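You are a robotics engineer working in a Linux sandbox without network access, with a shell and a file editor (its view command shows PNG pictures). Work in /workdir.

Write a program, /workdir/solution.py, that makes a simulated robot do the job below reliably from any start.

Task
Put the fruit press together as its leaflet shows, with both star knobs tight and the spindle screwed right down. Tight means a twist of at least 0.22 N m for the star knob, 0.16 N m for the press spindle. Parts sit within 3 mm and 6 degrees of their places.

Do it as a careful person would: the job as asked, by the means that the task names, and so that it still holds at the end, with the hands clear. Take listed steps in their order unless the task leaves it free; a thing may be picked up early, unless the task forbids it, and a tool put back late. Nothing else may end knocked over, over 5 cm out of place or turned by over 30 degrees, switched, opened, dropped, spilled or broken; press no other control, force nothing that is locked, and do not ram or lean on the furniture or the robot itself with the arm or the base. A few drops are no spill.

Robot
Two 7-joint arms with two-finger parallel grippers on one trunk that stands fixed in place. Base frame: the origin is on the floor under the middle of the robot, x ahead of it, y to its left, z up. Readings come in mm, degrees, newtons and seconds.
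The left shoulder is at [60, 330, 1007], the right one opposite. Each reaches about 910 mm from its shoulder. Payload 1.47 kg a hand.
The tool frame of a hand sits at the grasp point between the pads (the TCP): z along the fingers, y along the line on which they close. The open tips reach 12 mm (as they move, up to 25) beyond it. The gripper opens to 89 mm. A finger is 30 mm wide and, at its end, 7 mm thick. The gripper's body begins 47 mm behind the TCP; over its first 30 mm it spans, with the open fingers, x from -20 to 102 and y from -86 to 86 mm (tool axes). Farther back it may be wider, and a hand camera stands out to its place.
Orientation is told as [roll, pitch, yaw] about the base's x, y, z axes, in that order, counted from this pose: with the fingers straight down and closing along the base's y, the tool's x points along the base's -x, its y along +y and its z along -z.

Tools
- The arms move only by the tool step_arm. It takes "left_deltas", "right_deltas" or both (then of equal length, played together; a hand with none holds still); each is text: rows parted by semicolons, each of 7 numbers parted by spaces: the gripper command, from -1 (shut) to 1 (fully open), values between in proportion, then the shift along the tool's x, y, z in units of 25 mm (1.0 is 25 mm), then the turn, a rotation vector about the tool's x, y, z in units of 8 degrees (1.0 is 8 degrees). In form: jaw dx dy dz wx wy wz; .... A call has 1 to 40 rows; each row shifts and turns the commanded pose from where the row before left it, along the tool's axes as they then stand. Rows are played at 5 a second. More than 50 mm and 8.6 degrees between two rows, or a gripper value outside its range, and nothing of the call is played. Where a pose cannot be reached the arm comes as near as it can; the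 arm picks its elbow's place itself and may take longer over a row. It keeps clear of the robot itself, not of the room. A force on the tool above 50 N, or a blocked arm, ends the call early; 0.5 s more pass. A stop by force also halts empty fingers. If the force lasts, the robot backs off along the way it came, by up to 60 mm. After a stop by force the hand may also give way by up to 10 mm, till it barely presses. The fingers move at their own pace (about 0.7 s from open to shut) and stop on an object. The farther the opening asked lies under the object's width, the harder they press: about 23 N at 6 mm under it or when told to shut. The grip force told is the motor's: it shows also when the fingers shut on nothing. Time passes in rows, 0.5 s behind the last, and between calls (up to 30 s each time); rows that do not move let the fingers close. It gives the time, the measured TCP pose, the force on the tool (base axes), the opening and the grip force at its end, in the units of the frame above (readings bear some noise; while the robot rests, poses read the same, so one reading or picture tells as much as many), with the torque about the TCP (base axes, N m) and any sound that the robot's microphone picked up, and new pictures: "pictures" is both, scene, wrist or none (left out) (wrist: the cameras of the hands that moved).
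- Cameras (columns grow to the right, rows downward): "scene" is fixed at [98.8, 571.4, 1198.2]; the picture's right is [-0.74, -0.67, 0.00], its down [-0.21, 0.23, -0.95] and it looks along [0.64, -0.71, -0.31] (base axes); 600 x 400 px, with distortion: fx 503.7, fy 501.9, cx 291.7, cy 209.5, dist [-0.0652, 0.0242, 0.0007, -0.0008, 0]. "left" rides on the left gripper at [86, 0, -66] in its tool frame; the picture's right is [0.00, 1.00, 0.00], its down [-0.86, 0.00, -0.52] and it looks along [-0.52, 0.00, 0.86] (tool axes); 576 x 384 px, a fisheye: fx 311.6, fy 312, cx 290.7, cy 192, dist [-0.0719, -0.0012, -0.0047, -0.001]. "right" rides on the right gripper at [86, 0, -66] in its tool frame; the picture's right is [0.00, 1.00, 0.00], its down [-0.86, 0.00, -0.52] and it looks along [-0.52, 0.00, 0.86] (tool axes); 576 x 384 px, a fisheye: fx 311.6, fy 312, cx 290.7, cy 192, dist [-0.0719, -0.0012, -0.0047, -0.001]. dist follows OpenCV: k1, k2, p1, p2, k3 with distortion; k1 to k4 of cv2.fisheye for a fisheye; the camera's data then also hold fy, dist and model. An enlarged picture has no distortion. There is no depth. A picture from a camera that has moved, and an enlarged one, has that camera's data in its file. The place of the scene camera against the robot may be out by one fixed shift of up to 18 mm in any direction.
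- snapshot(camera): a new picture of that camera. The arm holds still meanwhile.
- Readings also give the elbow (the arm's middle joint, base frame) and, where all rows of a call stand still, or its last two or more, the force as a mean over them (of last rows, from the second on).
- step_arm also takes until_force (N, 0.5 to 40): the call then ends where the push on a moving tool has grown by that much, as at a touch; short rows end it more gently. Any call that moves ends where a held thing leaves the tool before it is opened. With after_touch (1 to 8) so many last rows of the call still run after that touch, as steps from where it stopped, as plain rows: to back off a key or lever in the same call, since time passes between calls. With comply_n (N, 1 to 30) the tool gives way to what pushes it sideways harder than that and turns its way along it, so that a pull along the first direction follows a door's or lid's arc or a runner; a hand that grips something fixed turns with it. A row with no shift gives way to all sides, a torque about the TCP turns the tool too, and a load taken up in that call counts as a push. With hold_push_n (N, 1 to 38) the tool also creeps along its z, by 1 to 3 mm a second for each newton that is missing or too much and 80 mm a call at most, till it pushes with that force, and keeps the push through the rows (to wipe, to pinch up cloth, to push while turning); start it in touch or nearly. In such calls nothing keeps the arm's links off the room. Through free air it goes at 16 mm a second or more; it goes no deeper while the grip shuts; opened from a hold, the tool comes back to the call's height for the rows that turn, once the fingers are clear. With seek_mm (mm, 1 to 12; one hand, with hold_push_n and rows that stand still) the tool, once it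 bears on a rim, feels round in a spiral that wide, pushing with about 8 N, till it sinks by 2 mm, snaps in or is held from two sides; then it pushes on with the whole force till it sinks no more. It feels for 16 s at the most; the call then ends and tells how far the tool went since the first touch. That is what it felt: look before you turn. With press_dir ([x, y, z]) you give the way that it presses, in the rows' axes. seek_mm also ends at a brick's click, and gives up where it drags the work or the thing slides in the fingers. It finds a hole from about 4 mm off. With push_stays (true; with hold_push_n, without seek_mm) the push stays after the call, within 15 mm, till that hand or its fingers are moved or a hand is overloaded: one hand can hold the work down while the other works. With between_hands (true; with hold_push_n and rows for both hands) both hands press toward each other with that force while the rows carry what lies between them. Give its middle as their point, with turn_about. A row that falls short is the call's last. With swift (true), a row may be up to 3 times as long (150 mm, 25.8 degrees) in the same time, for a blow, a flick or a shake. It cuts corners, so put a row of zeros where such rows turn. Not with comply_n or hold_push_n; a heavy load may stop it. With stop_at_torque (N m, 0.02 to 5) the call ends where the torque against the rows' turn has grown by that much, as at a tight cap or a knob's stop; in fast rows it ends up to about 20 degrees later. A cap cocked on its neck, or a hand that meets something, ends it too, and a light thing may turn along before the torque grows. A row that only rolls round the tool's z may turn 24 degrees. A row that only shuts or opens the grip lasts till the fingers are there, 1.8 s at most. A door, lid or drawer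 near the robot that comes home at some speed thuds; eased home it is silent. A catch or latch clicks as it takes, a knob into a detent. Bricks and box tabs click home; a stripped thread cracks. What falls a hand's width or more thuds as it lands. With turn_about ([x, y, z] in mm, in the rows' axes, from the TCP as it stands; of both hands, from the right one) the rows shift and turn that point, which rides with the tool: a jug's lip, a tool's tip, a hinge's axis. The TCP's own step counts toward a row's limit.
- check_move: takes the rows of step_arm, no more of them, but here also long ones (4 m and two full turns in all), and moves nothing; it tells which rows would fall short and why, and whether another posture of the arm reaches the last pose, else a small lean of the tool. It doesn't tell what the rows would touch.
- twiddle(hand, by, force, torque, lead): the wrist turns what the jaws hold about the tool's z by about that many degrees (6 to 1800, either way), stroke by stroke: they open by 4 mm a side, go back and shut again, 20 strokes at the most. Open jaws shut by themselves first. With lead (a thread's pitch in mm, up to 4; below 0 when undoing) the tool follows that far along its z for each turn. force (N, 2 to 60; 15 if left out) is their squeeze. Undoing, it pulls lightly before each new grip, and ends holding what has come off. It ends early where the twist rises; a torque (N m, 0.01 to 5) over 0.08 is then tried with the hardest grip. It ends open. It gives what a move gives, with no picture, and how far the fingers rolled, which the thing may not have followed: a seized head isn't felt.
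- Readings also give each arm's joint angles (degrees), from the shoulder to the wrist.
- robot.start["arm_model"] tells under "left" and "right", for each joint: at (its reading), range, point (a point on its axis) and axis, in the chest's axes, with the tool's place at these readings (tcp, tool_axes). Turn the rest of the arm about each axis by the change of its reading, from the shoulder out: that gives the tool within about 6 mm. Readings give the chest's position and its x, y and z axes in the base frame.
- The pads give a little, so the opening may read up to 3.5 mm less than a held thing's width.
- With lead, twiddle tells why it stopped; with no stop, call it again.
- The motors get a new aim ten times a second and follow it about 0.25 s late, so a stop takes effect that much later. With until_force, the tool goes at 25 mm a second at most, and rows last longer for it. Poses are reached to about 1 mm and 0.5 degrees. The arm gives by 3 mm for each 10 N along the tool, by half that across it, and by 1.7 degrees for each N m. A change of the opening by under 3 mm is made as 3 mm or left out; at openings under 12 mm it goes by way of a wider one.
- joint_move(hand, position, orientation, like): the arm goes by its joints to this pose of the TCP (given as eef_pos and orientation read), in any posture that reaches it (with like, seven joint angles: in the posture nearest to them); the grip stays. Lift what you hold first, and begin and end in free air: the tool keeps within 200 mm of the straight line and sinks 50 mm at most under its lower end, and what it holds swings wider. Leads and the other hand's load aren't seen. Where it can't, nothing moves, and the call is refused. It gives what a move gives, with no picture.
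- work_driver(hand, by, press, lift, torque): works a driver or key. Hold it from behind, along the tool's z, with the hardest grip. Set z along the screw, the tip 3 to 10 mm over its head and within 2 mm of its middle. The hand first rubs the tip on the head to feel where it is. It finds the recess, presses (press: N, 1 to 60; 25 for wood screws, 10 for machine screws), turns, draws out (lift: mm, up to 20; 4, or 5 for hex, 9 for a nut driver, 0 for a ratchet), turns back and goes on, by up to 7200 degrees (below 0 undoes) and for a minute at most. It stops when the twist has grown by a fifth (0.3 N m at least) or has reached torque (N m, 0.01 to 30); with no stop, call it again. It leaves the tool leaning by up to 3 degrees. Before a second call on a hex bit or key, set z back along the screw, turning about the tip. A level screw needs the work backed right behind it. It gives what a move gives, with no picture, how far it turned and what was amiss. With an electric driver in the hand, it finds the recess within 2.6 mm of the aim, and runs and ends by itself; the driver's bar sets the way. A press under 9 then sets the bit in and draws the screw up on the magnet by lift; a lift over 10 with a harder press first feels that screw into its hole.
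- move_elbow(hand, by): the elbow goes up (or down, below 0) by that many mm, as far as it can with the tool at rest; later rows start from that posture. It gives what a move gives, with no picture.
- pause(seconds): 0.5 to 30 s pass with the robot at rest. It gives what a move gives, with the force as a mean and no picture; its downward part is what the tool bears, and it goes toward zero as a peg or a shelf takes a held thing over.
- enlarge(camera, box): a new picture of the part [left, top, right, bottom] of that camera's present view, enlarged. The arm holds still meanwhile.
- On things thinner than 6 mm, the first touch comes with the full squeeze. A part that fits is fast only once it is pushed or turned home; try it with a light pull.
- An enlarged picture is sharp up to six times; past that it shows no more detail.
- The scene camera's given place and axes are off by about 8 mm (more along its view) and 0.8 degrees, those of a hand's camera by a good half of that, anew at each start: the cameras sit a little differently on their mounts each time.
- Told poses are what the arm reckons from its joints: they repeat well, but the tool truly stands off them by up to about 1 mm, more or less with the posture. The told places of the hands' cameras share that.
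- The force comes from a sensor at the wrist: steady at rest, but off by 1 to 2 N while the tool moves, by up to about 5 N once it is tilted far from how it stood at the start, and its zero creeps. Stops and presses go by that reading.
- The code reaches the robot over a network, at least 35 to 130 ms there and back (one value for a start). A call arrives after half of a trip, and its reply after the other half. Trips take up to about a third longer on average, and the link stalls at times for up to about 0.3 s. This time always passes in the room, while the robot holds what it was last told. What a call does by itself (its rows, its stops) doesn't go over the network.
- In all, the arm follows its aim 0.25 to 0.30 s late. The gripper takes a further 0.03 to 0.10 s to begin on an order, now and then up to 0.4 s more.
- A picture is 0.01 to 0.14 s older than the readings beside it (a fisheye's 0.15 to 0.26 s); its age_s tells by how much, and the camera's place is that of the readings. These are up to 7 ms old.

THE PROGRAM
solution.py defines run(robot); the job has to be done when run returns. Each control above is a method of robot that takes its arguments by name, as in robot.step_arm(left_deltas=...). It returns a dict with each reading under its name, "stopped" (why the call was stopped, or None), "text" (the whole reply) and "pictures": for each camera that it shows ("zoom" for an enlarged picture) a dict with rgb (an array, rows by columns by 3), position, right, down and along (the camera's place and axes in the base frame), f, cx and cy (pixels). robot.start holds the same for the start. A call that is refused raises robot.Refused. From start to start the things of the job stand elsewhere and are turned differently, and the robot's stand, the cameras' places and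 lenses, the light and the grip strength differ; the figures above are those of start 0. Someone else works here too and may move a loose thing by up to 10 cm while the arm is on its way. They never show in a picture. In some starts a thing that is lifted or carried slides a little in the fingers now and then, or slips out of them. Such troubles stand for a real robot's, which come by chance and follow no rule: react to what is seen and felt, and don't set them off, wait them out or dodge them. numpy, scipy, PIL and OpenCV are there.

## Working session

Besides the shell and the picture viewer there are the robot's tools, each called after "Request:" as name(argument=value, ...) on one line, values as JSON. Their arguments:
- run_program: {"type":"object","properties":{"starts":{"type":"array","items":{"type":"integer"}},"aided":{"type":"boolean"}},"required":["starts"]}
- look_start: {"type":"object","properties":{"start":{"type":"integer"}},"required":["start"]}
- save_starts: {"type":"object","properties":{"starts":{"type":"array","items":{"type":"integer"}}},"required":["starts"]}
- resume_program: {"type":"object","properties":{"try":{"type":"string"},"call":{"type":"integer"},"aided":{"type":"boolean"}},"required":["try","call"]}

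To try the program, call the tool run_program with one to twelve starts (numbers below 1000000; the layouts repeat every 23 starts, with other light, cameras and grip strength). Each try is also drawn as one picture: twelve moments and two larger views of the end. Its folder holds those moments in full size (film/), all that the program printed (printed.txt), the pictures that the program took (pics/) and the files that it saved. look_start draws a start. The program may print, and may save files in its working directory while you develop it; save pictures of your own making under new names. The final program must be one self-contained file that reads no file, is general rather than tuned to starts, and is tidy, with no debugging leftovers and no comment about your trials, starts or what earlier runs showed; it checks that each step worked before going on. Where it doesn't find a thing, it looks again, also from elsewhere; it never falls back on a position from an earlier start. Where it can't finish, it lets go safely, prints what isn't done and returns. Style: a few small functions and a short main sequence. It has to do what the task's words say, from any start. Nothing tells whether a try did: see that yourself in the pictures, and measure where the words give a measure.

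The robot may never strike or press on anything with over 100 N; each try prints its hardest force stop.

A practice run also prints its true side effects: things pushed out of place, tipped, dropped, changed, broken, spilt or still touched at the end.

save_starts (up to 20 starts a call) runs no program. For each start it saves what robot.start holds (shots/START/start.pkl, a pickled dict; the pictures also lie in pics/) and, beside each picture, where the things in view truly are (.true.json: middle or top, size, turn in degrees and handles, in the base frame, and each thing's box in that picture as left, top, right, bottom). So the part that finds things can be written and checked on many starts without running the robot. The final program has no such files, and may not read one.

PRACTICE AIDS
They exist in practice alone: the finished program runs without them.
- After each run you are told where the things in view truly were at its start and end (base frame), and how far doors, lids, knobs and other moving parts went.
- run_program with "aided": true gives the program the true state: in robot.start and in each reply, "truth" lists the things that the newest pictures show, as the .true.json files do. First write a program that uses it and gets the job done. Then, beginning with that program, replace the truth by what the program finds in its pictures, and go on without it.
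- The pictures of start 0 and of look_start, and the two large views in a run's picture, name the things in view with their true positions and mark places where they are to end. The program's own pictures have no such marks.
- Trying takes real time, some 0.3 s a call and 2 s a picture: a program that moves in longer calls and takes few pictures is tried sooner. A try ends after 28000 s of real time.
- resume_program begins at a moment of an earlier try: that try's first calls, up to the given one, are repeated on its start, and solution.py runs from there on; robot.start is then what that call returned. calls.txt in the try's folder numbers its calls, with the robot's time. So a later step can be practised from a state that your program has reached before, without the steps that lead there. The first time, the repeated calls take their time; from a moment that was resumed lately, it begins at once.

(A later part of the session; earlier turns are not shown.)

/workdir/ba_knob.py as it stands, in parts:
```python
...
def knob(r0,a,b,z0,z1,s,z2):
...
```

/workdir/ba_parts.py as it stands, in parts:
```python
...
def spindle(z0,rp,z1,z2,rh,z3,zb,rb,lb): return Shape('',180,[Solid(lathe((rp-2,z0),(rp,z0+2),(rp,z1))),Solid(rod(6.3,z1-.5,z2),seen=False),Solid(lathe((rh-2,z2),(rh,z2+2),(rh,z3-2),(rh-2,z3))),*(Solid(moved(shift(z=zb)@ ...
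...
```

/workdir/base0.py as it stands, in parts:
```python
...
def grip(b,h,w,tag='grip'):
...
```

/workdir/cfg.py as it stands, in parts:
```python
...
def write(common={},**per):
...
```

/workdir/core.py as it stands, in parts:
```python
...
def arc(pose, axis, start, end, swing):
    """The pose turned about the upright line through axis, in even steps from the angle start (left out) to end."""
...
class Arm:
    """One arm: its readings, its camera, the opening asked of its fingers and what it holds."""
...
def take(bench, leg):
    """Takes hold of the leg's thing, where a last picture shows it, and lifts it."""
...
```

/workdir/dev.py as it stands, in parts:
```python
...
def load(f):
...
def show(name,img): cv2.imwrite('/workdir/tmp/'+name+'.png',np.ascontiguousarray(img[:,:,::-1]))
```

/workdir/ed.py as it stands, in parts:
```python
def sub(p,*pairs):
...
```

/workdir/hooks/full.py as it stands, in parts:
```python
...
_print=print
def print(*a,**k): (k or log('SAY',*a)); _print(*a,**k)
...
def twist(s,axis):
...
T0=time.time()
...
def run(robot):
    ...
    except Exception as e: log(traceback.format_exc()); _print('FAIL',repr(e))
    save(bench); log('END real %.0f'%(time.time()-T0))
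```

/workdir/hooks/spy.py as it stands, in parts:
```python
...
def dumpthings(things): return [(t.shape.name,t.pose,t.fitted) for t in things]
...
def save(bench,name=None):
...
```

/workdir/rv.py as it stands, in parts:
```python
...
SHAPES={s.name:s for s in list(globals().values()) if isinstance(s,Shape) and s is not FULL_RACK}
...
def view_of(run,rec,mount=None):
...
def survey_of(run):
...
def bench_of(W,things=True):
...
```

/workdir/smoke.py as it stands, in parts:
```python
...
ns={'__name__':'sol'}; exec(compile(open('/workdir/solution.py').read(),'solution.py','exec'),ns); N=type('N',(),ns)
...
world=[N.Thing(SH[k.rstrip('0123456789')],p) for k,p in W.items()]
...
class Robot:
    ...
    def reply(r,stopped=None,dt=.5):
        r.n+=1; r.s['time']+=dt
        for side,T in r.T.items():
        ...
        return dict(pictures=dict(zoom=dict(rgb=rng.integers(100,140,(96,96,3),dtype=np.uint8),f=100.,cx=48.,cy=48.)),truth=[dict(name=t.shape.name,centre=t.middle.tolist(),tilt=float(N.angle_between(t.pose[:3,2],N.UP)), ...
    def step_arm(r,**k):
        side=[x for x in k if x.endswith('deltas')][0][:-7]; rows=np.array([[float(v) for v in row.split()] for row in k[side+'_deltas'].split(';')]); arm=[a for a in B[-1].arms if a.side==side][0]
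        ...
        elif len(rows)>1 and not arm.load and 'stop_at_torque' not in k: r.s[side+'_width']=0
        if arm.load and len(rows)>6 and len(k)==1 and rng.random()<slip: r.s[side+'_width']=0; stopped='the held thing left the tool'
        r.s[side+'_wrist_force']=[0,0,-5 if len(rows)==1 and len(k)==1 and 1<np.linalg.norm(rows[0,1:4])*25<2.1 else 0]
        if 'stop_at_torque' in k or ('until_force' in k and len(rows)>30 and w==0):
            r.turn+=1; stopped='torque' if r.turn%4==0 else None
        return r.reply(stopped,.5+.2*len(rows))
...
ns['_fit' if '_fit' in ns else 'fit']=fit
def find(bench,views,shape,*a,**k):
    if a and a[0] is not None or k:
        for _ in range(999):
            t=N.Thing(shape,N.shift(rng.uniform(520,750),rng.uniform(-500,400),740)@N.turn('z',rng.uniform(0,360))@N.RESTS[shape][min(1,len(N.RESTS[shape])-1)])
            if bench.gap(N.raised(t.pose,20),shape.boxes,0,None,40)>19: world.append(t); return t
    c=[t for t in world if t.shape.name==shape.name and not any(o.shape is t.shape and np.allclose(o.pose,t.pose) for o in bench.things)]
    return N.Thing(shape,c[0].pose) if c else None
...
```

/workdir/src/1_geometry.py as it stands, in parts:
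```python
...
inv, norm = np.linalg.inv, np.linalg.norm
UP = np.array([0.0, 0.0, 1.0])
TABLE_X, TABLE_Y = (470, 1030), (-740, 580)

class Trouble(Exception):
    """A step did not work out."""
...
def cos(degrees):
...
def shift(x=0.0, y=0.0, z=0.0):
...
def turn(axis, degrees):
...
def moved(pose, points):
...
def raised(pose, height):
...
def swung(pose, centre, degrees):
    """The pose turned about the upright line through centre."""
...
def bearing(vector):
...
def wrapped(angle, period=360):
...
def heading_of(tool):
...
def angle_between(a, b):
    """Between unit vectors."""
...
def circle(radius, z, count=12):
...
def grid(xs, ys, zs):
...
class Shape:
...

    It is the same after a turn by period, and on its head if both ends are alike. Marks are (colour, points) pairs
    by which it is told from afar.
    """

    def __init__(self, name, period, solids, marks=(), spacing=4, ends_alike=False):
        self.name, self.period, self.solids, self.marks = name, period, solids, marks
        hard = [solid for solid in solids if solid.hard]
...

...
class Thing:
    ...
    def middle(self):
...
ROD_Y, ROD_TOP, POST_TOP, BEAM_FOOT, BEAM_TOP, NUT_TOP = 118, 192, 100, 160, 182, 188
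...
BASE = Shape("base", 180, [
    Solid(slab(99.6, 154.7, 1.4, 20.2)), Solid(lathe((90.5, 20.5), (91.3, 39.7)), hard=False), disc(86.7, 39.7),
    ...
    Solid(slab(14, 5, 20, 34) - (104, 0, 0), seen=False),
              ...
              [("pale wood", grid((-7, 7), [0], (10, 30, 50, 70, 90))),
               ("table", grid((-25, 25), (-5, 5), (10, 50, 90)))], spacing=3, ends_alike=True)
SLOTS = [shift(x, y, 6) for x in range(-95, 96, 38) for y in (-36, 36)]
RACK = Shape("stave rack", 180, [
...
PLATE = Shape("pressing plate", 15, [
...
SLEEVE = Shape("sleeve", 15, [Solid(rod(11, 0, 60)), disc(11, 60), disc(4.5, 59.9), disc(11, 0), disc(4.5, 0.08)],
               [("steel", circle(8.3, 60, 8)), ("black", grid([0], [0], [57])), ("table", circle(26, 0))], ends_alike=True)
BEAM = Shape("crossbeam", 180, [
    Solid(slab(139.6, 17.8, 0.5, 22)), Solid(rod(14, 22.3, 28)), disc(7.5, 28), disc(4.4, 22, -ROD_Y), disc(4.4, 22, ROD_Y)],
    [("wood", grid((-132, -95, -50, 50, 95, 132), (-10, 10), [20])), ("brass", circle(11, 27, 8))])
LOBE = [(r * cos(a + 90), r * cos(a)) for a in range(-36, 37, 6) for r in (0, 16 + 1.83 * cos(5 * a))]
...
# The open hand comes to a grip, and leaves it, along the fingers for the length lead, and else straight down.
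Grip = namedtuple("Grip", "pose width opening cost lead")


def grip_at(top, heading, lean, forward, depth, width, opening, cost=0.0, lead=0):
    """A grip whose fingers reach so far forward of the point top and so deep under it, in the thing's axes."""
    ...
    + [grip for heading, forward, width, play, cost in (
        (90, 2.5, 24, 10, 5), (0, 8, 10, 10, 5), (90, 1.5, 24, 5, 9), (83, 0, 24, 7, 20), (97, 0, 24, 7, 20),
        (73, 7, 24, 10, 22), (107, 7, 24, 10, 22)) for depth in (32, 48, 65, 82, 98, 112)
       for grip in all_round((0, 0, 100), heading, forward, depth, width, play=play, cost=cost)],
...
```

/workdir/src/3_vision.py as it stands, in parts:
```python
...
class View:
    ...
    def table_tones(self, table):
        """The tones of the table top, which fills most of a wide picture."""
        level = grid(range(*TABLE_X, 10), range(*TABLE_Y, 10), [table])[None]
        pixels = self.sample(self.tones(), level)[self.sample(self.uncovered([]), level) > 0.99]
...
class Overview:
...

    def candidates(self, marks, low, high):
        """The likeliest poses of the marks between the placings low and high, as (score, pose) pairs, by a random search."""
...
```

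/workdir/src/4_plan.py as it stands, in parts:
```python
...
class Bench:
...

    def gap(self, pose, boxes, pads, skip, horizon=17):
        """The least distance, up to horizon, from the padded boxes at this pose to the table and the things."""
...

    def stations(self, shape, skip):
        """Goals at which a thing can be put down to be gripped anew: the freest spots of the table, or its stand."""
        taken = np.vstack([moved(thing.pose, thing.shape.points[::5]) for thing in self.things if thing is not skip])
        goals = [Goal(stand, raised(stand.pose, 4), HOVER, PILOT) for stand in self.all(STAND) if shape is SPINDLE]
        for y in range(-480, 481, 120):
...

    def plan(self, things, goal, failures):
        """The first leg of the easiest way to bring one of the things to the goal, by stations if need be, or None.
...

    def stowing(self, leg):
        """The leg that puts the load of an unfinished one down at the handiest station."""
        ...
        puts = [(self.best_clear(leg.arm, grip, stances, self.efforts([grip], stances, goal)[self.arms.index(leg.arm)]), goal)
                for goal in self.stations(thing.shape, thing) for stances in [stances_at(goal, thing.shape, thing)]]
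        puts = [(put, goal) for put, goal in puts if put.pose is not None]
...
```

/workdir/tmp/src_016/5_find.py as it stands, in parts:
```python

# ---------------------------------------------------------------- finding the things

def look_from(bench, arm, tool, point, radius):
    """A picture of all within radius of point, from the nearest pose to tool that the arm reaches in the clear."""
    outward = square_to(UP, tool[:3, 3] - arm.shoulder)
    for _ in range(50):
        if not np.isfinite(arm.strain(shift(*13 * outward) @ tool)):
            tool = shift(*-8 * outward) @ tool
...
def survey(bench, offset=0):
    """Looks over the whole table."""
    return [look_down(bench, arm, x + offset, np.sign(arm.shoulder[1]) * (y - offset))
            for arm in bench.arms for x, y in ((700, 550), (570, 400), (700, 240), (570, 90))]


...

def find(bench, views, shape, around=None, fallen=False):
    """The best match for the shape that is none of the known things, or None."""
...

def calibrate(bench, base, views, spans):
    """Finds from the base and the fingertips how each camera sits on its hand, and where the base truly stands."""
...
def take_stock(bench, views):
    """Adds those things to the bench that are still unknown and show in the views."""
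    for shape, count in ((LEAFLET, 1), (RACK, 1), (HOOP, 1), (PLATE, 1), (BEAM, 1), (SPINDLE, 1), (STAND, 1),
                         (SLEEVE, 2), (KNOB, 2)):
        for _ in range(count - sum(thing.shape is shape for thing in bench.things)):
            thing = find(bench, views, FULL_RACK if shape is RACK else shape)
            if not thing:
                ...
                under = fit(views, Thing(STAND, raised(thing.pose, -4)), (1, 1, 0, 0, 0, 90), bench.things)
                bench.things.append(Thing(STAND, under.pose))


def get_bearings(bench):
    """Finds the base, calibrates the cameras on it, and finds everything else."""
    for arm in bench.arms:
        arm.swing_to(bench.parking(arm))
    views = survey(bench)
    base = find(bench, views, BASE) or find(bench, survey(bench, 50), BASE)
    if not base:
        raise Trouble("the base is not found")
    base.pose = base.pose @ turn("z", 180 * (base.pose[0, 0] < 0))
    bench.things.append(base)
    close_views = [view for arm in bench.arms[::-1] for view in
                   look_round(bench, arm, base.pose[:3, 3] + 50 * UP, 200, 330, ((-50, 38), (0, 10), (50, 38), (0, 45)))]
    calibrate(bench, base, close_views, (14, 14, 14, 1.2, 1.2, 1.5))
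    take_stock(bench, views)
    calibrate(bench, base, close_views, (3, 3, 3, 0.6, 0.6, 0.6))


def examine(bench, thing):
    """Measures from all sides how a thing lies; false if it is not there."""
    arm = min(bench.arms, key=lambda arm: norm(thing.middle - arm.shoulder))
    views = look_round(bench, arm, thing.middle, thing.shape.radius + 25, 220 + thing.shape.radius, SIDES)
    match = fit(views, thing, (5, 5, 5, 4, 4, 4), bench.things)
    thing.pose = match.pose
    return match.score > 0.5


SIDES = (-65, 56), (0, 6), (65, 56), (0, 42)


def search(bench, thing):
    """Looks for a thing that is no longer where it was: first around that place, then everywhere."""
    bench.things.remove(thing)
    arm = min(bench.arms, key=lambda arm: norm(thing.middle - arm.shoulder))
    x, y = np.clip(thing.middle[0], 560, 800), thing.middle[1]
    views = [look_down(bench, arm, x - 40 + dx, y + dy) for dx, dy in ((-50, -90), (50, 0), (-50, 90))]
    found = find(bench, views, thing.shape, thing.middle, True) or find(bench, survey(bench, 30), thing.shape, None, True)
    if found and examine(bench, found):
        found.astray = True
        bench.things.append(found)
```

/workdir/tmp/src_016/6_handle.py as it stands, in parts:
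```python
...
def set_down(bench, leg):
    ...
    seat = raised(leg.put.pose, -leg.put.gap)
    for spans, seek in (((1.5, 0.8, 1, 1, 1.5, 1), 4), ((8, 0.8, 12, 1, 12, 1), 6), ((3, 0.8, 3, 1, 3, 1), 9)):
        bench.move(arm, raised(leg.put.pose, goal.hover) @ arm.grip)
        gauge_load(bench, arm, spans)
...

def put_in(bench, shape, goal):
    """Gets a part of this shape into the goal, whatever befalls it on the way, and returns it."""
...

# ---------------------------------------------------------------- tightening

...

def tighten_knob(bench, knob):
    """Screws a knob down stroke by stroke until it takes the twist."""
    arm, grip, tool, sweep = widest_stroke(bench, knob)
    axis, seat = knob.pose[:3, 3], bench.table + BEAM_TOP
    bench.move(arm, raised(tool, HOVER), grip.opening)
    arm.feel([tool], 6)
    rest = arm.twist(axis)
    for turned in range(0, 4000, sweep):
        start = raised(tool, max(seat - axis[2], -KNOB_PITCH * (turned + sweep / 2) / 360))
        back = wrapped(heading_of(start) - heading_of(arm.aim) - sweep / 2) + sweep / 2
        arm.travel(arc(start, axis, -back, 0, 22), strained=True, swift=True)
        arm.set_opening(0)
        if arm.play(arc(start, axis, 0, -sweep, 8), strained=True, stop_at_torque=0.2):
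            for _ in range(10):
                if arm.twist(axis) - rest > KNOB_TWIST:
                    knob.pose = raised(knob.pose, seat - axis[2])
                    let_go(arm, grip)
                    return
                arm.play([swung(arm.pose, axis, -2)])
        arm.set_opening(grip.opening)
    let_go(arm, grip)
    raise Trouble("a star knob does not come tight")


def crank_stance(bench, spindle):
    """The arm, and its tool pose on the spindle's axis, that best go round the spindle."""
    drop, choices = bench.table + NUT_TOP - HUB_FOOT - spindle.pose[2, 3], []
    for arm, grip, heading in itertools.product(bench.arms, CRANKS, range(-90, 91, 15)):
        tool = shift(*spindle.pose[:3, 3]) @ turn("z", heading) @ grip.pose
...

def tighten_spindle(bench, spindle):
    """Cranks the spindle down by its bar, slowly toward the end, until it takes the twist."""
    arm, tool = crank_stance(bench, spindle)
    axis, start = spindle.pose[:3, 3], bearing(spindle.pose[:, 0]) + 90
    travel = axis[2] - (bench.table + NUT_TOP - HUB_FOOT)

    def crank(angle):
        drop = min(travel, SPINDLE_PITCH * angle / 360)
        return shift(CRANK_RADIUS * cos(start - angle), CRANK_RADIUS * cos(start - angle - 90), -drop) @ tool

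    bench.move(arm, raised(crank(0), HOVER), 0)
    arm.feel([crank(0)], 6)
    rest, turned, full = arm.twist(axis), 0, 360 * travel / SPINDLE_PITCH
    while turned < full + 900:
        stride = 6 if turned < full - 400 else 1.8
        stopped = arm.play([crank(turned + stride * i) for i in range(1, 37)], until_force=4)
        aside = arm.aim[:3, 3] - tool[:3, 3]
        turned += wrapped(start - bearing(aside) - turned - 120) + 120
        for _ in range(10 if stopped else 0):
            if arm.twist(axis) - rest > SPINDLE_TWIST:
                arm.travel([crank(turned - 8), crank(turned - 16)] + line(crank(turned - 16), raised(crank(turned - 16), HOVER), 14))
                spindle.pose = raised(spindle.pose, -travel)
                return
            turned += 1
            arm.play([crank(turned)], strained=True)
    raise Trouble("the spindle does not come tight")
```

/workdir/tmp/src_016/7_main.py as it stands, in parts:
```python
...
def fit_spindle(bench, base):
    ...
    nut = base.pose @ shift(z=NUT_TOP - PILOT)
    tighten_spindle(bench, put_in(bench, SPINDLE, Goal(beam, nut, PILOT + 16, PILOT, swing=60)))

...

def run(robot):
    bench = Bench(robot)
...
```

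```bash
cd /workdir; python - <<'E'
from ed import sub
s=open('src/4_plan.py').read()
a=s.index('    def plan(self'); b=s.index('    def stowing(self')
s=s[:a]+'''    def first_leg(self, things, goals, failures):
        """The first leg of the easiest way to bring one of the things to the first goal, by the others if need be, or None.

        Room is checked only for the ways that look best.
        """
        shape, only = things[0].shape, things[0] if len(things) == 1 else None
        holds, goals = list(itertools.product(self.arms, GRIPS[shape])), [Goal(None, None), *goals]
        places = [[Stance(0, thing.pose @ spin, thing) for thing in things for spin in shape.spins]]
        places += [stances_at(place, shape, only) for place in goals[1:]]
        efforts = [self.efforts(GRIPS[shape], stances, place) for stances, place in zip(places, goals)]
        costs, checked = np.column_stack([effort.min(axis=1) for effort in efforts]), {}
        costs[:, 2:] += 2.5
        costs[[grip.cost >= ROUGH for _, grip in holds], 1] = np.inf
        fees = [6 + grip.cost + (arm is not self.active)
                + sum(2 + 3 * (leg.grip is grip) for leg in failures if leg.arm is arm) for arm, grip in holds]
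        while way := cheapest_way(costs, fees):
            if all(step in checked for step in way):
                leg = Leg(*holds[way[0][0]], checked[way[0]], checked[way[1]], goals[way[1][1]])
                if self.route(leg.arm, raised(leg.take.pose @ leg.grip.pose, HOVER), raised(
                        leg.put.pose @ leg.grip.pose, leg.goal.hover), leg.grip.width, leg.take.thing, leg.grip.pose):
                    return leg
                costs[way[1]] = np.inf
            for hold, place in way:
                if (hold, place) not in checked:
                    checked[hold, place] = self.best_clear(*holds[hold], places[place], efforts[place][hold], goals[place].swing)
                    costs[hold, place] = checked[hold, place].cost
                    if np.isinf(costs[hold, place]):
                        break
        return None

    def plan(self, things, goal, failures):
        """The next leg toward the goal: straight there or else by stations, for a stray thing or else for any."""
        for group in [[thing] for thing in things if thing.astray] + [[thing for thing in things if not thing.astray]]:
            leg = group and (self.first_leg(group, [goal], failures)
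                             or self.first_leg(group, [goal, *self.stations(group[0])], failures))
            if leg:
                return leg
        return None

'''+s[b:]
open('src/4_plan.py','w').write(s)
sub('src/4_plan.py',('''    def stations(self, shape, skip):''','''    def stations(self, thing):'''),
 ('''        taken = np.vstack([moved(thing.pose, thing.shape.points[::5]) for thing in self.things if thing is not skip])
''','''        shape = thing.shape
        taken = np.vstack([moved(other.pose, other.shape.points[::5]) for other in self.things if other is not thing])
'''),('self.stations(thing.shape, thing)','self.stations(thing)'),
 ('''    def gap(self, pose''','''    def nearest_arm(self, point):
        return min(self.arms, key=lambda arm: norm(point - arm.shoulder))

    def gap(self, pose'''))
sub('src/1_geometry.py',('''Grip = namedtuple("Grip", "pose width opening cost lead")
''','''Grip = namedtuple("Grip", "pose width opening cost lead")
# Grips that cost so much hold a thing askew; they serve only to get it to a free place.
ROUGH = 20
'''),('(83, 0, 24, 7, 20), (97, 0, 24, 7, 20),\n        (73, 7, 24, 10, 22), (107, 7, 24, 10, 22))','(83, 0, 24, 7, ROUGH), (97, 0, 24, 7, ROUGH),\n        (73, 7, 24, 10, ROUGH), (107, 7, 24, 10, ROUGH))'))

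s=open('src/5_find.py').read()
a=s.index('def find(bench'); b=s.index('def calibrate(')
s=s[:a]+'''def find(bench, views, shape):
    """The best match for a thing of this shape that stands on the table and is none of the known things, or None."""
    overview, reach = Overview(views, bench.things), 4 + shape.radius / 20
    best, least = None, 0.22
    for rest in [shift(z=4), *RESTS[SPINDLE]] if shape is SPINDLE else [UPRIGHT]:
        for likeness, placing in overview.candidates([(colour, moved(rest, points)) for colour, points in shape.marks],
                                                     TABLE, (bench.table, bench.table), 0):
            if likeness > least:
                thing = Thing(shape, placing @ rest)
                match = fit(views, thing, (reach, reach, 0, 0, 0, yaw_span(thing, 36 if shape is KNOB else 9)), bench.things)
                quality = likeness * match.score * min(2 * match.share, 1)
                if match.score > 0.45 and quality > least:
                    best, least = Thing(shape, match.pose), quality
    return best


'''+s[b:]
a=s.index('def get_bearings(')
s=s[:a]+'''def get_bearings(bench):
    """Finds the base, calibrates the cameras on it, and finds everything else."""
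    for arm in bench.arms:
        arm.swing_to(bench.parking(arm))
    views = survey(bench)
    base = find(bench, views, BASE) or find(bench, survey(bench, 50), BASE)
    if not base:
        raise Trouble("the base is not found")
    base.pose = base.pose @ turn("z", 180 * (base.pose[0, 0] < 0))
    bench.things.append(base)
    close_views = [view for arm in bench.arms[::-1] for view in
                   look_round(bench, arm, base.pose[:3, 3] + 50 * UP, 200, 330, ((-50, 38), (0, 10), (50, 38), (0, 45)))]
    calibrate(bench, base, close_views, (14, 14, 14, 1.2, 1.2, 1.5))
    if not take_stock(bench, views):
        take_stock(bench, survey(bench, 50))
    calibrate(bench, base, close_views, (3, 3, 3, 0.6, 0.6, 0.6))


def fallen_marks(shape, rest):
    """The marks of a thing that lies as given, in a frame of points where its main colour does not show."""
    points = moved(rest, shape.points)
    (x0, y0, _), (x1, y1, _) = points.min(axis=0) - 11, points.max(axis=0) + 11
    frame = np.vstack([grid((x0, x1), np.linspace(y0, y1, 6)[1:-1], [5]), grid(np.linspace(x0, x1, 6)[1:-1], (y0, y1), [5])])
    marks = [mark for mark in shape.marks if mark[0] != "table"] if rest[2, 2] > 0.9 or not shape.body else [shape.body]
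    return [(colour, moved(rest, points)) for colour, points in marks] + [("no " + marks[0][0], frame)]


def guesses(bench, views, shape, area):
    """How a fallen thing may lie in the area, be it on the base or the rack: (likeness, placing, rest), the best first."""
    overviews = Overview(views, bench.things), Overview(views, [thing for thing in bench.things if thing.shape not in (BASE, RACK)])
    return sorted(((*candidate, rest) for overview in overviews for rest in RESTS[shape] for candidate in overview.candidates(
        fallen_marks(shape, rest), area, (bench.table, bench.table + 60), 45)), key=lambda guess: -guess[0])


def around(point, reach):
    return point[:2] - reach, point[:2] + reach


def examine(bench, shape, point):
    """The thing of this shape near the point, as it shows from all sides, or None. It likelier rests flat on the table."""
    views = look_round(bench, bench.nearest_arm(point), point, shape.radius + 90, 220 + shape.radius, SIDES)
    best, least, ideas = None, 0.5, guesses(bench, views, shape, around(point, 50))
    for rest in RESTS[shape]:
        for likeness, placing, _ in [idea for idea in ideas if idea[2] is rest][:2]:
            propped = Thing(shape, placing @ rest)
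            flat = Thing(shape, shift(*propped.middle[:2], bench.table) @ turn("z", bearing(placing[:, 0])) @ rest)
            yaw = yaw_span(flat, 36 if shape is KNOB else 12)
            for thing, spans, bonus in ((flat, (9, 9, 0, 0, 0, yaw), 0.08), (propped, (7, 9, 7, 12, 7, yaw), 0)):
                frame = shift(*thing.middle) @ turn("z", bearing(placing[:, 0]))
                thing.pose = fit(views, thing, spans, bench.things, frame).pose
                match = fit(views, thing, np.divide(spans, 3), bench.things, frame)
                if likeness > 0.45 and match.share > 0.4 and match.score + bonus > least:
                    best, least = Thing(shape, match.pose), match.score + bonus
    return best


def search(bench, shape, near=None):
    """Looks for a thing that has gone astray, near a point or else all over the table; true if it is found."""
    if near is None:
        views, area = survey(bench, 30), TABLE
    else:
        x, y, area = np.clip(near[0], 620, 800), near[1], around(near, 280)
        views = [look_down(bench, bench.nearest_arm(near), x + dx, y + dy) for dx, dy in ((-90, -110), (10, -60), (10, 60), (-90, 110))]
    tried = []
    for likeness, placing, rest in guesses(bench, views, shape, area):
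        point = moved(placing @ rest, shape.middle)
        if likeness > 0.5 and len(tried) < 3 and all(norm(point[:2] - other[:2]) > 45 for other in tried):
            tried.append(point)
            if thing := examine(bench, shape, point):
                thing.astray = True
                bench.things.append(thing)
                return True
    return False
'''
open('src/5_find.py','w').write(s)
sub('src/5_find.py',('''    return [look_down(bench, arm, x + offset, np.sign(arm.shoulder[1]) * (y - offset))
            for arm in bench.arms for x, y in ((700, 550), (570, 400), (700, 240), (570, 90))]
''','''    views = [look_down(bench, arm, x + offset, np.sign(arm.shoulder[1]) * (y - offset))
             for arm in bench.arms for x, y in ((700, 550), (570, 400), (700, 240), (570, 90))]
    for arm in bench.arms:
        arm.table_tones = np.median([view.table_tones(bench.table) for view in views if view.arm is arm], axis=0)
    return views
'''),('''    """Looks over the whole table."""''','''    """Looks over the whole table, and notes its colour as each camera sees it."""'''),
 ('''    """Adds those things to the bench that are still unknown and show in the views."""
    for shape, count in ((LEAFLET, 1), (RACK, 1), (HOOP, 1), (PLATE, 1), (BEAM, 1), (SPINDLE, 1), (STAND, 1),
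                         (SLEEVE, 2), (KNOB, 2)):
        for _ in range(count - sum(thing.shape is shape for thing in bench.things)):
''','''    """Adds those things to the bench that are still unknown and show in the views; true if none is missing then."""
    for shape, count in STOCK.items():
        for _ in range(count - len(bench.all(shape))):
'''),('''                bench.things.append(Thing(STAND, under.pose))
''','''                bench.things.append(Thing(STAND, under.pose))
    return all(len(bench.all(shape)) == count for shape, count in STOCK.items())
'''),('''finding the things

''','''finding the things

STOCK = {LEAFLET: 1, RACK: 1, HOOP: 1, PLATE: 1, BEAM: 1, SPINDLE: 1, STAND: 1, SLEEVE: 2, KNOB: 2}
SIDES = (-65, 56), (0, 6), (65, 56), (0, 42)


'''))
sub('src/1_geometry.py',('TABLE_X, TABLE_Y = (470, 1030), (-740, 580)','TABLE = (470, -740), (1030, 580)'),
 ('''    by which it is told from afar.
''','''    by which it is told from afar; body is the one that serves instead when it has tipped over.
'''),('marks=(), spacing=4, ends_alike=False):\n        self.name, self.period, self.solids, self.marks = name, period, solids, marks','marks=(), body=None, spacing=4, ends_alike=False):\n        self.name, self.period, self.solids, self.marks, self.body = name, period, solids, marks, body'),
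 ('''("table", circle(26, 0))], ends_alike=True)''','''("table", circle(26, 0))],
               ("steel", grid([0], [0], range(5, 56, 5))), ends_alike=True)'''),
 ('''("brass", circle(11, 27, 8))])''','''("brass", circle(11, 27, 8))],
    ("wood", grid(range(-132, 133, 33), [0], [11])))'''),
 ('''(10, 50, 90)))], spacing=3, ends_alike=True)''','''(10, 50, 90)))],
              ("pale wood", grid([0], [0], range(5, 96, 9))), spacing=3, ends_alike=True)'''))
s=open('src/3_vision.py').read()
a=s.index('    def candidates(self')
s=s[:a]+'''    def candidates(self, marks, area, levels, slope):
        """The four likeliest placings of the marks that lie apart, each with its score, by a random search."""
        low, high = (*area[0], levels[0], -slope, -200), (*area[1], levels[1], slope, 200)
        rng, (colour, points), found = np.random.default_rng(0), marks[0], []
        tries = np.vstack([batch[np.argsort(-self.scores([(colour, rng.choice(points, 2))], batch))[:600]]
                           for batch in rng.uniform(low, high, (10, 16000, 5))])
        best, swing = tries[np.argsort(-self.scores(marks, tries))[:150]], 50 / np.ptp(points, axis=0).max(initial=40)
        for spread in (16, 12, 9, 6, 4, 3, 2, 1.5):
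            steps = rng.normal(0, spread, (150, 16, 5)) * (1, 1, 1, 2 * swing, 2 * swing) * rng.integers(0, 2, (150, 16, 5))
            tries = np.clip(np.hstack([best[:, None], best[:, None] + steps]), low, high)
            scores = self.scores(marks, tries.reshape(-1, 5)).reshape(150, -1)
            best = tries[np.arange(150), scores.argmax(axis=1)]
        for score, pose in sorted(zip(scores.max(axis=1), placed(best)), key=lambda pair: -pair[0]):
            if len(found) < 4 and all(norm(pose[:2, 3] - other[:2, 3]) > 20 for _, other in found):
                found.append((score, pose))
        return found
'''
s=s.replace("grid(range(*TABLE_X, 10), range(*TABLE_Y, 10), [table])[None]","grid(*(range(low, high, 10) for low, high in zip(*TABLE)), [table])[None]")
open('src/3_vision.py','w').write(s)
E
python build.py; cat > t21.py <<'E'
"""fallen finder on the cases"""
from rv import *
import sys,time,core
np.set_printoptions(suppress=True,linewidth=200)
WH={}
def views_of(run,recs):
    if run not in WH:
        W,vs=survey_of(run); WH[run]={s:np.median([v.table_tones(740) for v in vs if v.arm.side==s],axis=0) for s in('left','right')}
    vs=[view_of(run,r) for r in recs]
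    for v in vs: v.arm.table_tones=WH[run][v.arm.side]
    return vs
def coarse(v,k):
    rgb=cv2.resize(v.rgb,None,fx=k,fy=k,interpolation=cv2.INTER_AREA); k=len(rgb)/len(v.rgb)
    return View(dict(rgb=rgb,f=v.f*k,cx=(v.centre[0]+.5)*k-.5,cy=(v.centre[1]+.5)*k-.5),v.arm)
if __name__=='__main__':
  for a in sys.argv[1:]:
    run='runs/'+a.split(':')[0]
    for i,c in enumerate(pickle.load(open(run+'/cases.pkl','rb'))):
        if not c.get('close') or (':' in a and str(i) not in a.split(':')[1].split(',')): continue
        shape=SHAPES[c['shape']]; b=bench_of(c); wide=views_of(run,c['wide']); close=views_of(run,c['close']); t0=time.time(); tc=np.array(c['truth']['centre'])
        if '016' in run: close=[coarse(v,(shape.radius+25)/(shape.radius+90)) for v in close]
        g=guesses(b,wide,shape,around(moved(c['last'],shape.middle),280)); t1=time.time(); tried=[]
        for s,p,r in g:
            m=moved(p@r,shape.middle)
            if all(norm(m[:2]-o[:2])>45 for _,o in tried): tried.append((s,m))
        print(run[5:],i,shape.name[-5:],'wide',*['%.2f:%.0f'%(s,norm((m-tc)[:2])) for s,m in tried[:3]],'%.0fs'%(t1-t0),end=' | ')
        core.look_round=lambda *a:close; th=examine(b,shape,tc+(10,10,5))
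        if th: print('%.2f %.1fmm tilt %.0f vs %.0f x.up %.2f'%(fit(close,th,(.3,.3,0,0,0,0),b.things).score,norm(th.middle-tc),angle_between(th.pose[:3,2],UP),c['truth']['tilt'],th.pose[2,0]),'%.0fs'%(time.time()-t1),flush=True)
        else: print('NONE',flush=True)
E
python t21.py 016_start1 016_start10 016_start8 > tmp/a.txt & python t21.py 016_start7 016_start2 016_start13; wait; cat tmp/a.txt
```

```text
016_start7 0 stave wide 0.79:19 0.79:34 2s | 0.69 20.9mm tilt 21 vs 10 x.up 0.05 7s
016_start7 1 stave wide 0.88:286 0.81:1 2s | 0.92 0.6mm tilt 68 vs 112 x.up -0.03 6s
016_start7 2 stave wide 0.83:9 0.73:48 3s | 0.78 2.9mm tilt 90 vs 90 x.up -0.04 7s
016_start7 3 stave wide 0.92:8 0.83:45 3s | 0.93 0.8mm tilt 90 vs 90 x.up -0.06 7s
016_start7 4 stave wide 0.93:2 2s | 0.78 0.6mm tilt 90 vs 90 x.up 0.00 8s
016_start7 5 stave wide 0.90:1 0.38:261 0.38:246 3s | 0.92 1.4mm tilt 108 vs 72 x.up 0.03 6s
016_start7 6 stave wide 0.87:217 0.83:2 0.71:344 3s | 0.90 0.6mm tilt 0 vs 0 x.up 0.00 6s
016_start7 7 hoop wide 0.94:3 0.68:272 2s | 0.92 0.6mm tilt 0 vs 0 x.up 0.00 5s
016_start7 8 hoop wide 0.73:26 0.67:27 0.38:68 2s | NONE
016_start2 6 hoop wide 0.95:4 0.76:379 0.71:332 2s | 0.66 1.9mm tilt 0 vs 0 x.up 0.00 5s
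016_start2 7 hoop wide 0.83:3 0.73:179 0.70:129 2s | 0.89 2.1mm tilt 15 vs 15 x.up -0.08 7s
016_start2 8 plate wide 0.81:0 0.61:242 0.53:317 2s | 0.59 4.2mm tilt 5 vs 8 x.up -0.06 4s
016_start13 0 plate wide 0.83:5 0.66:77 0.48:222 2s | 0.95 68.1mm tilt 179 vs 0 x.up 0.02 4s
016_start1 0 stave wide 0.84:9 0.67:139 0.64:246 2s | 0.81 3.2mm tilt 91 vs 90 x.up -0.07 8s
016_start1 1 stave wide 0.90:8 0.70:49 0.69:204 2s | 0.63 1.4mm tilt 77 vs 104 x.up -0.18 6s
016_start1 2 stave wide 0.88:4 0.71:400 0.66:322 2s | 0.93 1.3mm tilt 90 vs 90 x.up 1.00 7s
016_start1 3 stave wide 0.89:6 2s | 0.87 1.0mm tilt 90 vs 90 x.up -0.04 8s
016_start1 4 stave wide 0.91:2 2s | 0.76 0.8mm tilt 90 vs 90 x.up -0.08 8s
016_start1 5 hoop wide 0.90:4 0.77:168 2s | 0.94 2.0mm tilt 16 vs 16 x.up -0.21 6s
016_start1 6 plate wide 0.74:17 0.60:67 0.58:109 2s | 0.87 1.4mm tilt 0 vs 0 x.up 0.00 5s
016_start1 7 leeve wide 0.75:3 0.70:174 0.69:313 2s | 0.63 2.2mm tilt 5 vs 0 x.up -0.00 4s
016_start10 0 plate wide 0.80:4 0.66:53 0.62:246 2s | 0.88 0.8mm tilt 0 vs 0 x.up 0.00 5s
016_start10 1 plate wide 0.60:403 0.59:470 0.59:455 2s | NONE
016_start8 0 plate wide 0.83:2 0.65:139 0.54:46 2s | 0.69 1.5mm tilt 1 vs 0 x.up -0.01 6s
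016_start8 2 sbeam wide 0.89:19 0.81:47 3s | 0.91 1.3mm tilt 0 vs 0 x.up 0.00 8s
```

```bash
cd /workdir; python - <<'E'
from ed import sub
sub('src/5_find.py',('''                if likeness > 0.45 and match.share > 0.4 and match.score + bonus > least:
''','''                sunk = bench.table - moved(match.pose, shape.points)[:, 2].min()
                if likeness > 0.45 and match.share > 0.4 and sunk < 5 and match.score + bonus > least:
'''))
s=open('src/6_handle.py').read()
a=s.index('def put_in('); b=s.index('# ---------------------------------------------------------------- tightening')
s=s[:a]+'''def recover(bench, leg):
    """Puts down what is left in the hand after a mishap, and looks for all things whose place is in doubt."""
    if leg and leg.arm.load:
        set_down(bench, bench.stowing(leg))
    for thing in [thing for thing in bench.things if thing.in_doubt]:
        bench.things.remove(thing)
        search(bench, thing.shape, thing.middle) or search(bench, thing.shape)


def put_in(bench, shape, goal):
    """Gets a part of this shape into the goal, whatever befalls it on the way, and returns it."""
    leg, failures = None, []
    for _ in range(16):
        try:
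            recover(bench, leg)
            if not bench.all(shape) and not search(bench, shape):
                break
            for thing in bench.all(shape):
                if is_at(thing, goal):
                    thing.fitted = True
                    return thing
            leg = bench.plan(bench.all(shape), goal, failures)
            if not leg:
                break
            take(bench, leg)
            set_down(bench, leg)
        except Trouble as trouble:
            print("Trying again, as", trouble)
            failures += [leg] if leg else []
    raise Trouble(f"a {shape.name} could not be {'brought to its place' if bench.all(shape) else 'found'}")


'''+s[b:]
a=s.index('def tighten_knob('); b=s.index('def crank_stance(')
s=s[:a]+'''def tighten_knob(bench, knob):
    """Screws a knob down stroke by stroke until it takes the twist."""
    arm, grip, tool, sweep = widest_stroke(bench, knob)
    axis, seat = knob.pose[:3, 3], bench.table + BEAM_TOP
    full = 360 * (axis[2] - seat) / KNOB_PITCH
    bench.move(arm, raised(tool, HOVER), grip.opening)
    arm.feel([tool], 6)
    rest = arm.twist(axis)
    for turned in range(0, int(full) + 1500, sweep):
        start = raised(tool, -KNOB_PITCH * min(turned + sweep / 2, full) / 360)
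        back = wrapped(heading_of(start) - heading_of(arm.aim) - sweep / 2) + sweep / 2
        arm.travel(arc(start, axis, -back, 0, 22), strained=True, swift=True)
        arm.set_opening(0)
        if arm.play(arc(start, axis, 0, -sweep, 8), strained=True, stop_at_torque=0.2):
            for _ in range(10):
                if arm.twist(axis) - rest > KNOB_TWIST:
                    knob.pose = raised(knob.pose, seat - axis[2])
                    let_go(arm, grip)
                    if turned + sweep < full - 600:
                        raise Trouble("a star knob jams above the crossbeam")
                    return
                arm.play([swung(arm.pose, axis, -2)])
        arm.set_opening(grip.opening)
    let_go(arm, grip)
    raise Trouble("a star knob does not come tight")


'''+s[b:]
a=s.index('def tighten_spindle(')
s=s[:a]+'''def tighten_spindle(bench, spindle):
    """Cranks the spindle down by its bar, slowly toward the end, until it takes the twist."""
    arm, tool = crank_stance(bench, spindle)
    axis, start = spindle.pose[:3, 3], bearing(spindle.pose[:, 0]) + 90
    travel = axis[2] - (bench.table + NUT_TOP - HUB_FOOT)

    def crank(angle):
        drop = min(travel, SPINDLE_PITCH * angle / 360)
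        return shift(CRANK_RADIUS * cos(start - angle), CRANK_RADIUS * cos(start - angle - 90), -drop) @ tool

    def takes_twist(angle):
        arm.travel([crank(angle - 10)])
        rest = arm.twist(axis)
        for step in np.arange(0, 36, 1.5):
            arm.play([crank(angle + step)], strained=True)
            if arm.twist(axis) - rest > SPINDLE_TWIST:
                arm.travel([crank(angle + step - 10), crank(angle + step - 20)])
                return True
        return False

    bench.move(arm, raised(crank(0), HOVER), 0)
    arm.feel([crank(0)], 6)
    turned, full, tight = 0, 360 * travel / SPINDLE_PITCH, False
    while turned < full + 900 and not tight:
        stride = 6 if turned < full - 300 else 1.8
        stopped = arm.play([crank(turned + stride * i) for i in range(1, 37)], until_force=4)
        turned += wrapped(start - bearing(arm.aim[:3, 3] - tool[:3, 3]) - turned - 120) + 120
        tight = stopped and takes_twist(turned)
    arm.travel(line(arm.pose, raised(arm.pose, HOVER), 14))
    if not tight or turned < full - 270:
        raise Trouble("the spindle does not come right down and tight")
    spindle.pose = raised(spindle.pose, -travel)
'''
open('src/6_handle.py','w').write(s)
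sub('src/6_handle.py',('''    for spans, seek in (((1.5, 0.8, 1, 1, 1.5, 1), 4), ((8, 0.8, 12, 1, 12, 1), 6), ((3, 0.8, 3, 1, 3, 1), 9)):
''','''    first = (4, 0.8, 4, 3, 6, 2) if thing.astray else (1.5, 0.8, 1, 1, 1.5, 1)
    for spans, seek in ((first, 4), ((8, 0.8, 12, 1, 12, 1), 6), ((3, 0.8, 3, 1, 3, 1), 9)):
'''))
s=open('src/7_main.py').read()
a=s.index('def run(robot)')
s=s[:a]+'''def withdraw(bench):
    """Takes the working hand clear, after lowering whatever it still holds until it rests."""
    arm = bench.active
    if arm and arm.load:
        arm.feel([raised(arm.pose, bench.table - arm.pose[2, 3])], 4)
        arm.load = None
        arm.set_opening(arm.width + 10)
    if arm:
        bench.park(arm)


def run(robot):
    bench, undone = Bench(robot), list(STEPS)
    try:
        get_bearings(bench)
        while undone:
            undone[0][1](bench, bench.all(BASE)[0])
            undone.pop(0)
    except (Trouble, robot.Refused) as trouble:
        print(f"Not done: {', '.join(name for name, _ in undone)}; {trouble}.")
    try:
        withdraw(bench)
    except (Trouble, robot.Refused) as trouble:
        print(f"The hand is not clear: {trouble}.")
'''
s=s.replace("PILOT + 16, PILOT, swing=60)","PILOT + 16, PILOT)")
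open('src/7_main.py','w').write(s)
E
cat > hooks/drop.py <<'E'
# forced drops; cfg: drop={shape word: chance}, each, limit, seed
DROP=[None]; CASES=[]; RNG=[None]
_getattr=Spy.__getattr__
def _ga(s,n):
    f=_getattr(s,n)
    if n!='step_arm': return f
    def g(**k):
        side=[x for x in k if x.endswith('deltas')][0]; rows=k[side].split(';')
        if DROP[0] is None or len(rows)<6 or len(k)>1: return f(**k)
        rng=RNG[0]; DROP[0]=None; i=int(rng.integers(3,min(len(rows)-2,CFG.get('late',16)))); jaw=min(1,(s.last[side.replace('deltas','width')]+CFG.get('gap',7))/44.45-1)
        rows=rows[:i]+['%.3f '%jaw+r.split(' ',1)[1] for r in rows[i:i+3]]+['%.3f 0 0 0 0 0 0'%jaw]*3
        log('FORCED DROP row',i); f(**{side:';'.join(rows)}); f(**{side:'%.3f 0 0 -1.6 0 0 0'%jaw}); r=f(**{side:'-1 0 0 0 0 0 0'}); r['stopped']='the held thing left the tool'; return r
    return g
Spy.__getattr__=_ga
_set_down=set_down; COUNT={}
def set_down(bench,leg):
    if RNG[0] is None: RNG[0]=np.random.default_rng(int(abs(bench.things[3].pose[0,3])*1000)+CFG.get('seed',0))
    th=leg.arm.load; chance=CFG.get('drop',{}).get(th.shape.name.split()[-1],0); key=(th.shape.name,len(bench.all(th.shape,True)))
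    DROP[0]=True if not th.astray and RNG[0].random()<chance and COUNT.get(key,0)<CFG.get('each',1) else None
    COUNT[key]=COUNT.get(key,0)+(DROP[0] is not None)
    try: return _set_down(bench,leg)
    finally: DROP[0]=None
_put_in2=put_in
def put_in(bench,shape,goal):
    if time.time()-T0>CFG.get('limit',1e9): raise RuntimeError('time')
    return _put_in2(bench,shape,goal)
def tolerant(name,step):
    def f(bench,base):
        try: step(bench,base)
        except Trouble as e: log('STEP FAILED',name,e); _print('STEP FAILED',name,e)
    return name,f
STEPS[:]=[tolerant(*s) for s in STEPS]
_tk=tighten_knob
def tighten_knob(bench,knob):
    if not CFG.get('loose'): _tk(bench,knob)
_ts=tighten_spindle
def tighten_spindle(bench,sp):
    if not CFG.get('loose'): _ts(bench,sp)
E
cat >> hooks/full.py <<'E'
# record searches
SEARCHES=[]; TRUTHS=[]
def recs(views): return [(v.call,v.arm.side,v.tool,v.width,v.arm.mount) for v in views]
def stray_truth(bench,shape,truths):
    c={tuple(t['centre']):t for t in truths if shape.name.split()[-1] in t['name'] and all(norm(o.middle-t['centre'])>7 for o in bench.things if o.shape is shape)}
    return list(c.values())
_picture=Arm.picture
def picture(s,point,radius):
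    v=_picture(s,point,radius); TRUTHS.extend(getattr(s.robot,'truth',None) or []); return v
Arm.picture=picture
_guesses=guesses
def guesses(bench,views,shape,area):
    g=_guesses(bench,views,shape,area); tr=stray_truth(bench,shape,TRUTHS)
    SEARCHES.append(dict(shape=shape.name,views=recs(views),area=area,things=dumpthings(bench.things),table=bench.table,truth=tr)); pickle.dump(SEARCHES,open('searches.pkl','wb'))
    log('GUESS',len(SEARCHES)-1,shape.name,*['%.2f%s'%(s,r1(moved(p@r,shape.middle),0)) for s,p,r in g[:3]]); return g
_examine=examine
def examine(bench,shape,point):
    t=_examine(bench,shape,point); log('EXAMINED',t and r1(t.middle)+' up '+r1(t.pose[2,:3],2)); return t
_search=search
def search(bench,shape,near=None):
    TRUTHS.clear(); known=[t for t in bench.things]; log('SEARCH',shape.name,near if near is None else r1(near,0)); r=_search(bench,shape,near); keep=bench.things; bench.things=known
    log('FOUND' if r else 'NOT FOUND','truth',*[(t['centre'],t['tilt'],t['yaw']) for t in stray_truth(bench,shape,TRUTHS)]); bench.things=keep; save(bench); return r
_plan=Bench.plan
def plan(s,things,goal,failures):
    t=time.time(); leg=_plan(s,things,goal,failures)
    for th in things:
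        if th.astray and (not leg or leg.take.thing is not th): log('NO PLAN for',th.shape.name,r1(th.middle,0)); save(s)
    log('  planned in %.1fs'%(time.time()-t)); return leg
Bench.plan=plan
E
sed -i "s/save(bench); log('END real %.0f'%(time.time()-T0))/import resource; save(bench); log('END real %.0f'%(time.time()-T0),'rss',resource.getrusage(0).ru_maxrss>>10,'cpu %.0f'%time.process_time())/" hooks/full.py
python - <<'E'
from ed import sub
sub('/workdir/smoke.py',('''def find(bench,views,shape,*a,**k):
    if a and a[0] is not None or k:
        for _ in range(999):
            t=N.Thing(shape,N.shift(rng.uniform(520,750),rng.uniform(-500,400),740)@N.turn('z',rng.uniform(0,360))@N.RESTS[shape][min(1,len(N.RESTS[shape])-1)])
            if bench.gap(N.raised(t.pose,20),shape.boxes,0,None,40)>19: world.append(t); return t
''','''def cand(self,marks,area,levels,slope): return [(.8,N.shift(650,0,740))]
N.Overview.candidates=cand; N.View.table_tones=lambda s,t:np.zeros(3)
ex=ns['examine']
def examine(bench,shape,point):
    ex(bench,shape,point)
    for _ in range(999):
        t=N.Thing(shape,N.shift(rng.uniform(520,750),rng.uniform(-500,400),740)@N.turn('z',rng.uniform(0,360))@N.RESTS[shape][min(1,len(N.RESTS[shape])-1)])
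        if bench.gap(N.raised(t.pose,20),shape.boxes,0,None,40)>19: world.append(t); return t
ns['examine']=examine
def find(bench,views,shape):
'''),("r.turn+=1; stopped='torque' if r.turn%4==0 else None","r.turn+=1; stopped='torque' if r.turn%16==0 else None"),
 ("r.n+=1; r.s['time']+=dt","r.n+=1; r.s['time']+=dt; r.s['left_joint angles']=r.s['right_joint angles']=[0,0,0,110,0,60,0]"))
E
echo '{}' > tmp/cfg.json; python build.py spy full drop; time python smoke.py 3 | tail; grep -E "TAKE|planned|END" tmp/smoke/log.txt | cut -c1-150 | awk '/planned/{p=$4; next}{print $0, p}'
```

```text
STEP FAILED star knobs a star knob jams above the crossbeam
STEP FAILED spindle the spindle does not come right down and tight
smoke end: calls 286 robot time 551
[38] TAKE stave r g37 w24 take (704 60 864) lean25 h0  c2.1 | put (786 -150 885) lean25 h-0  c0.4 gap0  0.2s
[53] TAKE stave r g0 w10 take (632 54 851) lean10 h90  c0.8 | put (750 -205 872) lean10 h30  c1.7 gap0  0.4s
[68] TAKE stave r g38 w24 take (699 98 864) lean35 h0  c2.3 | put (753 -103 885) lean35 h60  c0.6 gap0  1.6s
[83] TAKE stave r g20 w10 take (632 86 864) lean30 h90  c0.8 | put (771 -191 894) lean30 h60  c4.3 gap9  1.7s
[98] TAKE stave r g18 w10 take (631 124 853) lean30 h90  c0.8 | put (713 -210 874) lean30 h-0  c2.1 gap0  0.2s
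[113] TAKE stave r g18 w10 take (631 162 853) lean30 h90  c1.4 | put (685 -196 874) lean30 h-30  c1.4 gap0  0.2s
[128] TAKE stave r g39 w24 take (693 136 863) lean45 h0  c1.7 | put (769 -125 898) lean45 h30  c6.7 gap14  2.0s
[143] TAKE stave r g27 w10 take (631 198 853) lean40 h90  c1.4 | put (667 -168 874) lean40 h-60  c2.0 gap0  0.2s
[158] TAKE stave l g27 w10 take (631 264 853) lean40 h-90  c1.4 | put (711 -90 874) lean40 h-0  c1.4 gap0  0.8s
[175] TAKE stave l g116 w10 take (703 271 841) lean55 h-90  c2.0 | put (678 -109 862) lean55 h30  c3.4 gap0  1.8s
[190] TAKE stave l g37 w24 take (703 174 864) lean25 h0  c2.4 | put (674 -120 899) lean25 h-30  c5.7 gap14  0.9s
[205] TAKE stave l g35 w10 take (703 218 864) lean40 h-90  c1.3 | put (666 -145 885) lean40 h-90  c3.2 gap0  0.6s
[220] TAKE hoop r g1 w16 take (753 -485 774) lean35 h-54  c1.3 | put (766 -199 896) lean35 h45  c4.6 gap9  1.4s
[237] TAKE pressing plate l g4 w32 take (816 160 824) lean30 h-38  c0.4 | put (717 -145 870) lean30 h-30  c3.0 gap0  0.6s
[254] TAKE sleeve r g6 w22 take (528 47 801) lean30 h90  c0.8 | put (716 -262 901) lean30 h-30  c0.8 gap0  0.2s
[271] TAKE sleeve r g6 w22 take (563 287 801) lean30 h45  c0.8 | put (714 -32 901) lean30 h-0  c0.7 gap0  0.1s
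[286] TAKE crossbeam r g12 w36 take (553 -132 773) lean30 h111  c2.4 | put (726 -160 933) lean30 h90  c2.0 gap0  0.2s
[301] TAKE star knob r g6 w33 take (570 -490 774) lean30 h40  c1.6 | put (721 -41 965) lean30 h60  c0.5 gap0  0.3s
[343] TAKE spindle r g26 w8 take (606 -345 773) lean20 h-39  c1.9 | put (684 -170 964) lean90 h70  c4.3 gap0  0.1s
[378] END real 22 rss 132 cpu 23 0.1sTraceback (most recent call last):
  File "<stdin>", line 2, in <module>
  File "/workdir/ed.py", line 2, in sub
    p='/workdir/'+p; s=open(p).read()
                       ~~~~^^^
FileNotFoundError: [Errno 2] No such file or directory: '/workdir//workdir/smoke.py'

real	0m22.585s
user	0m22.643s
sys	0m0.120s
```

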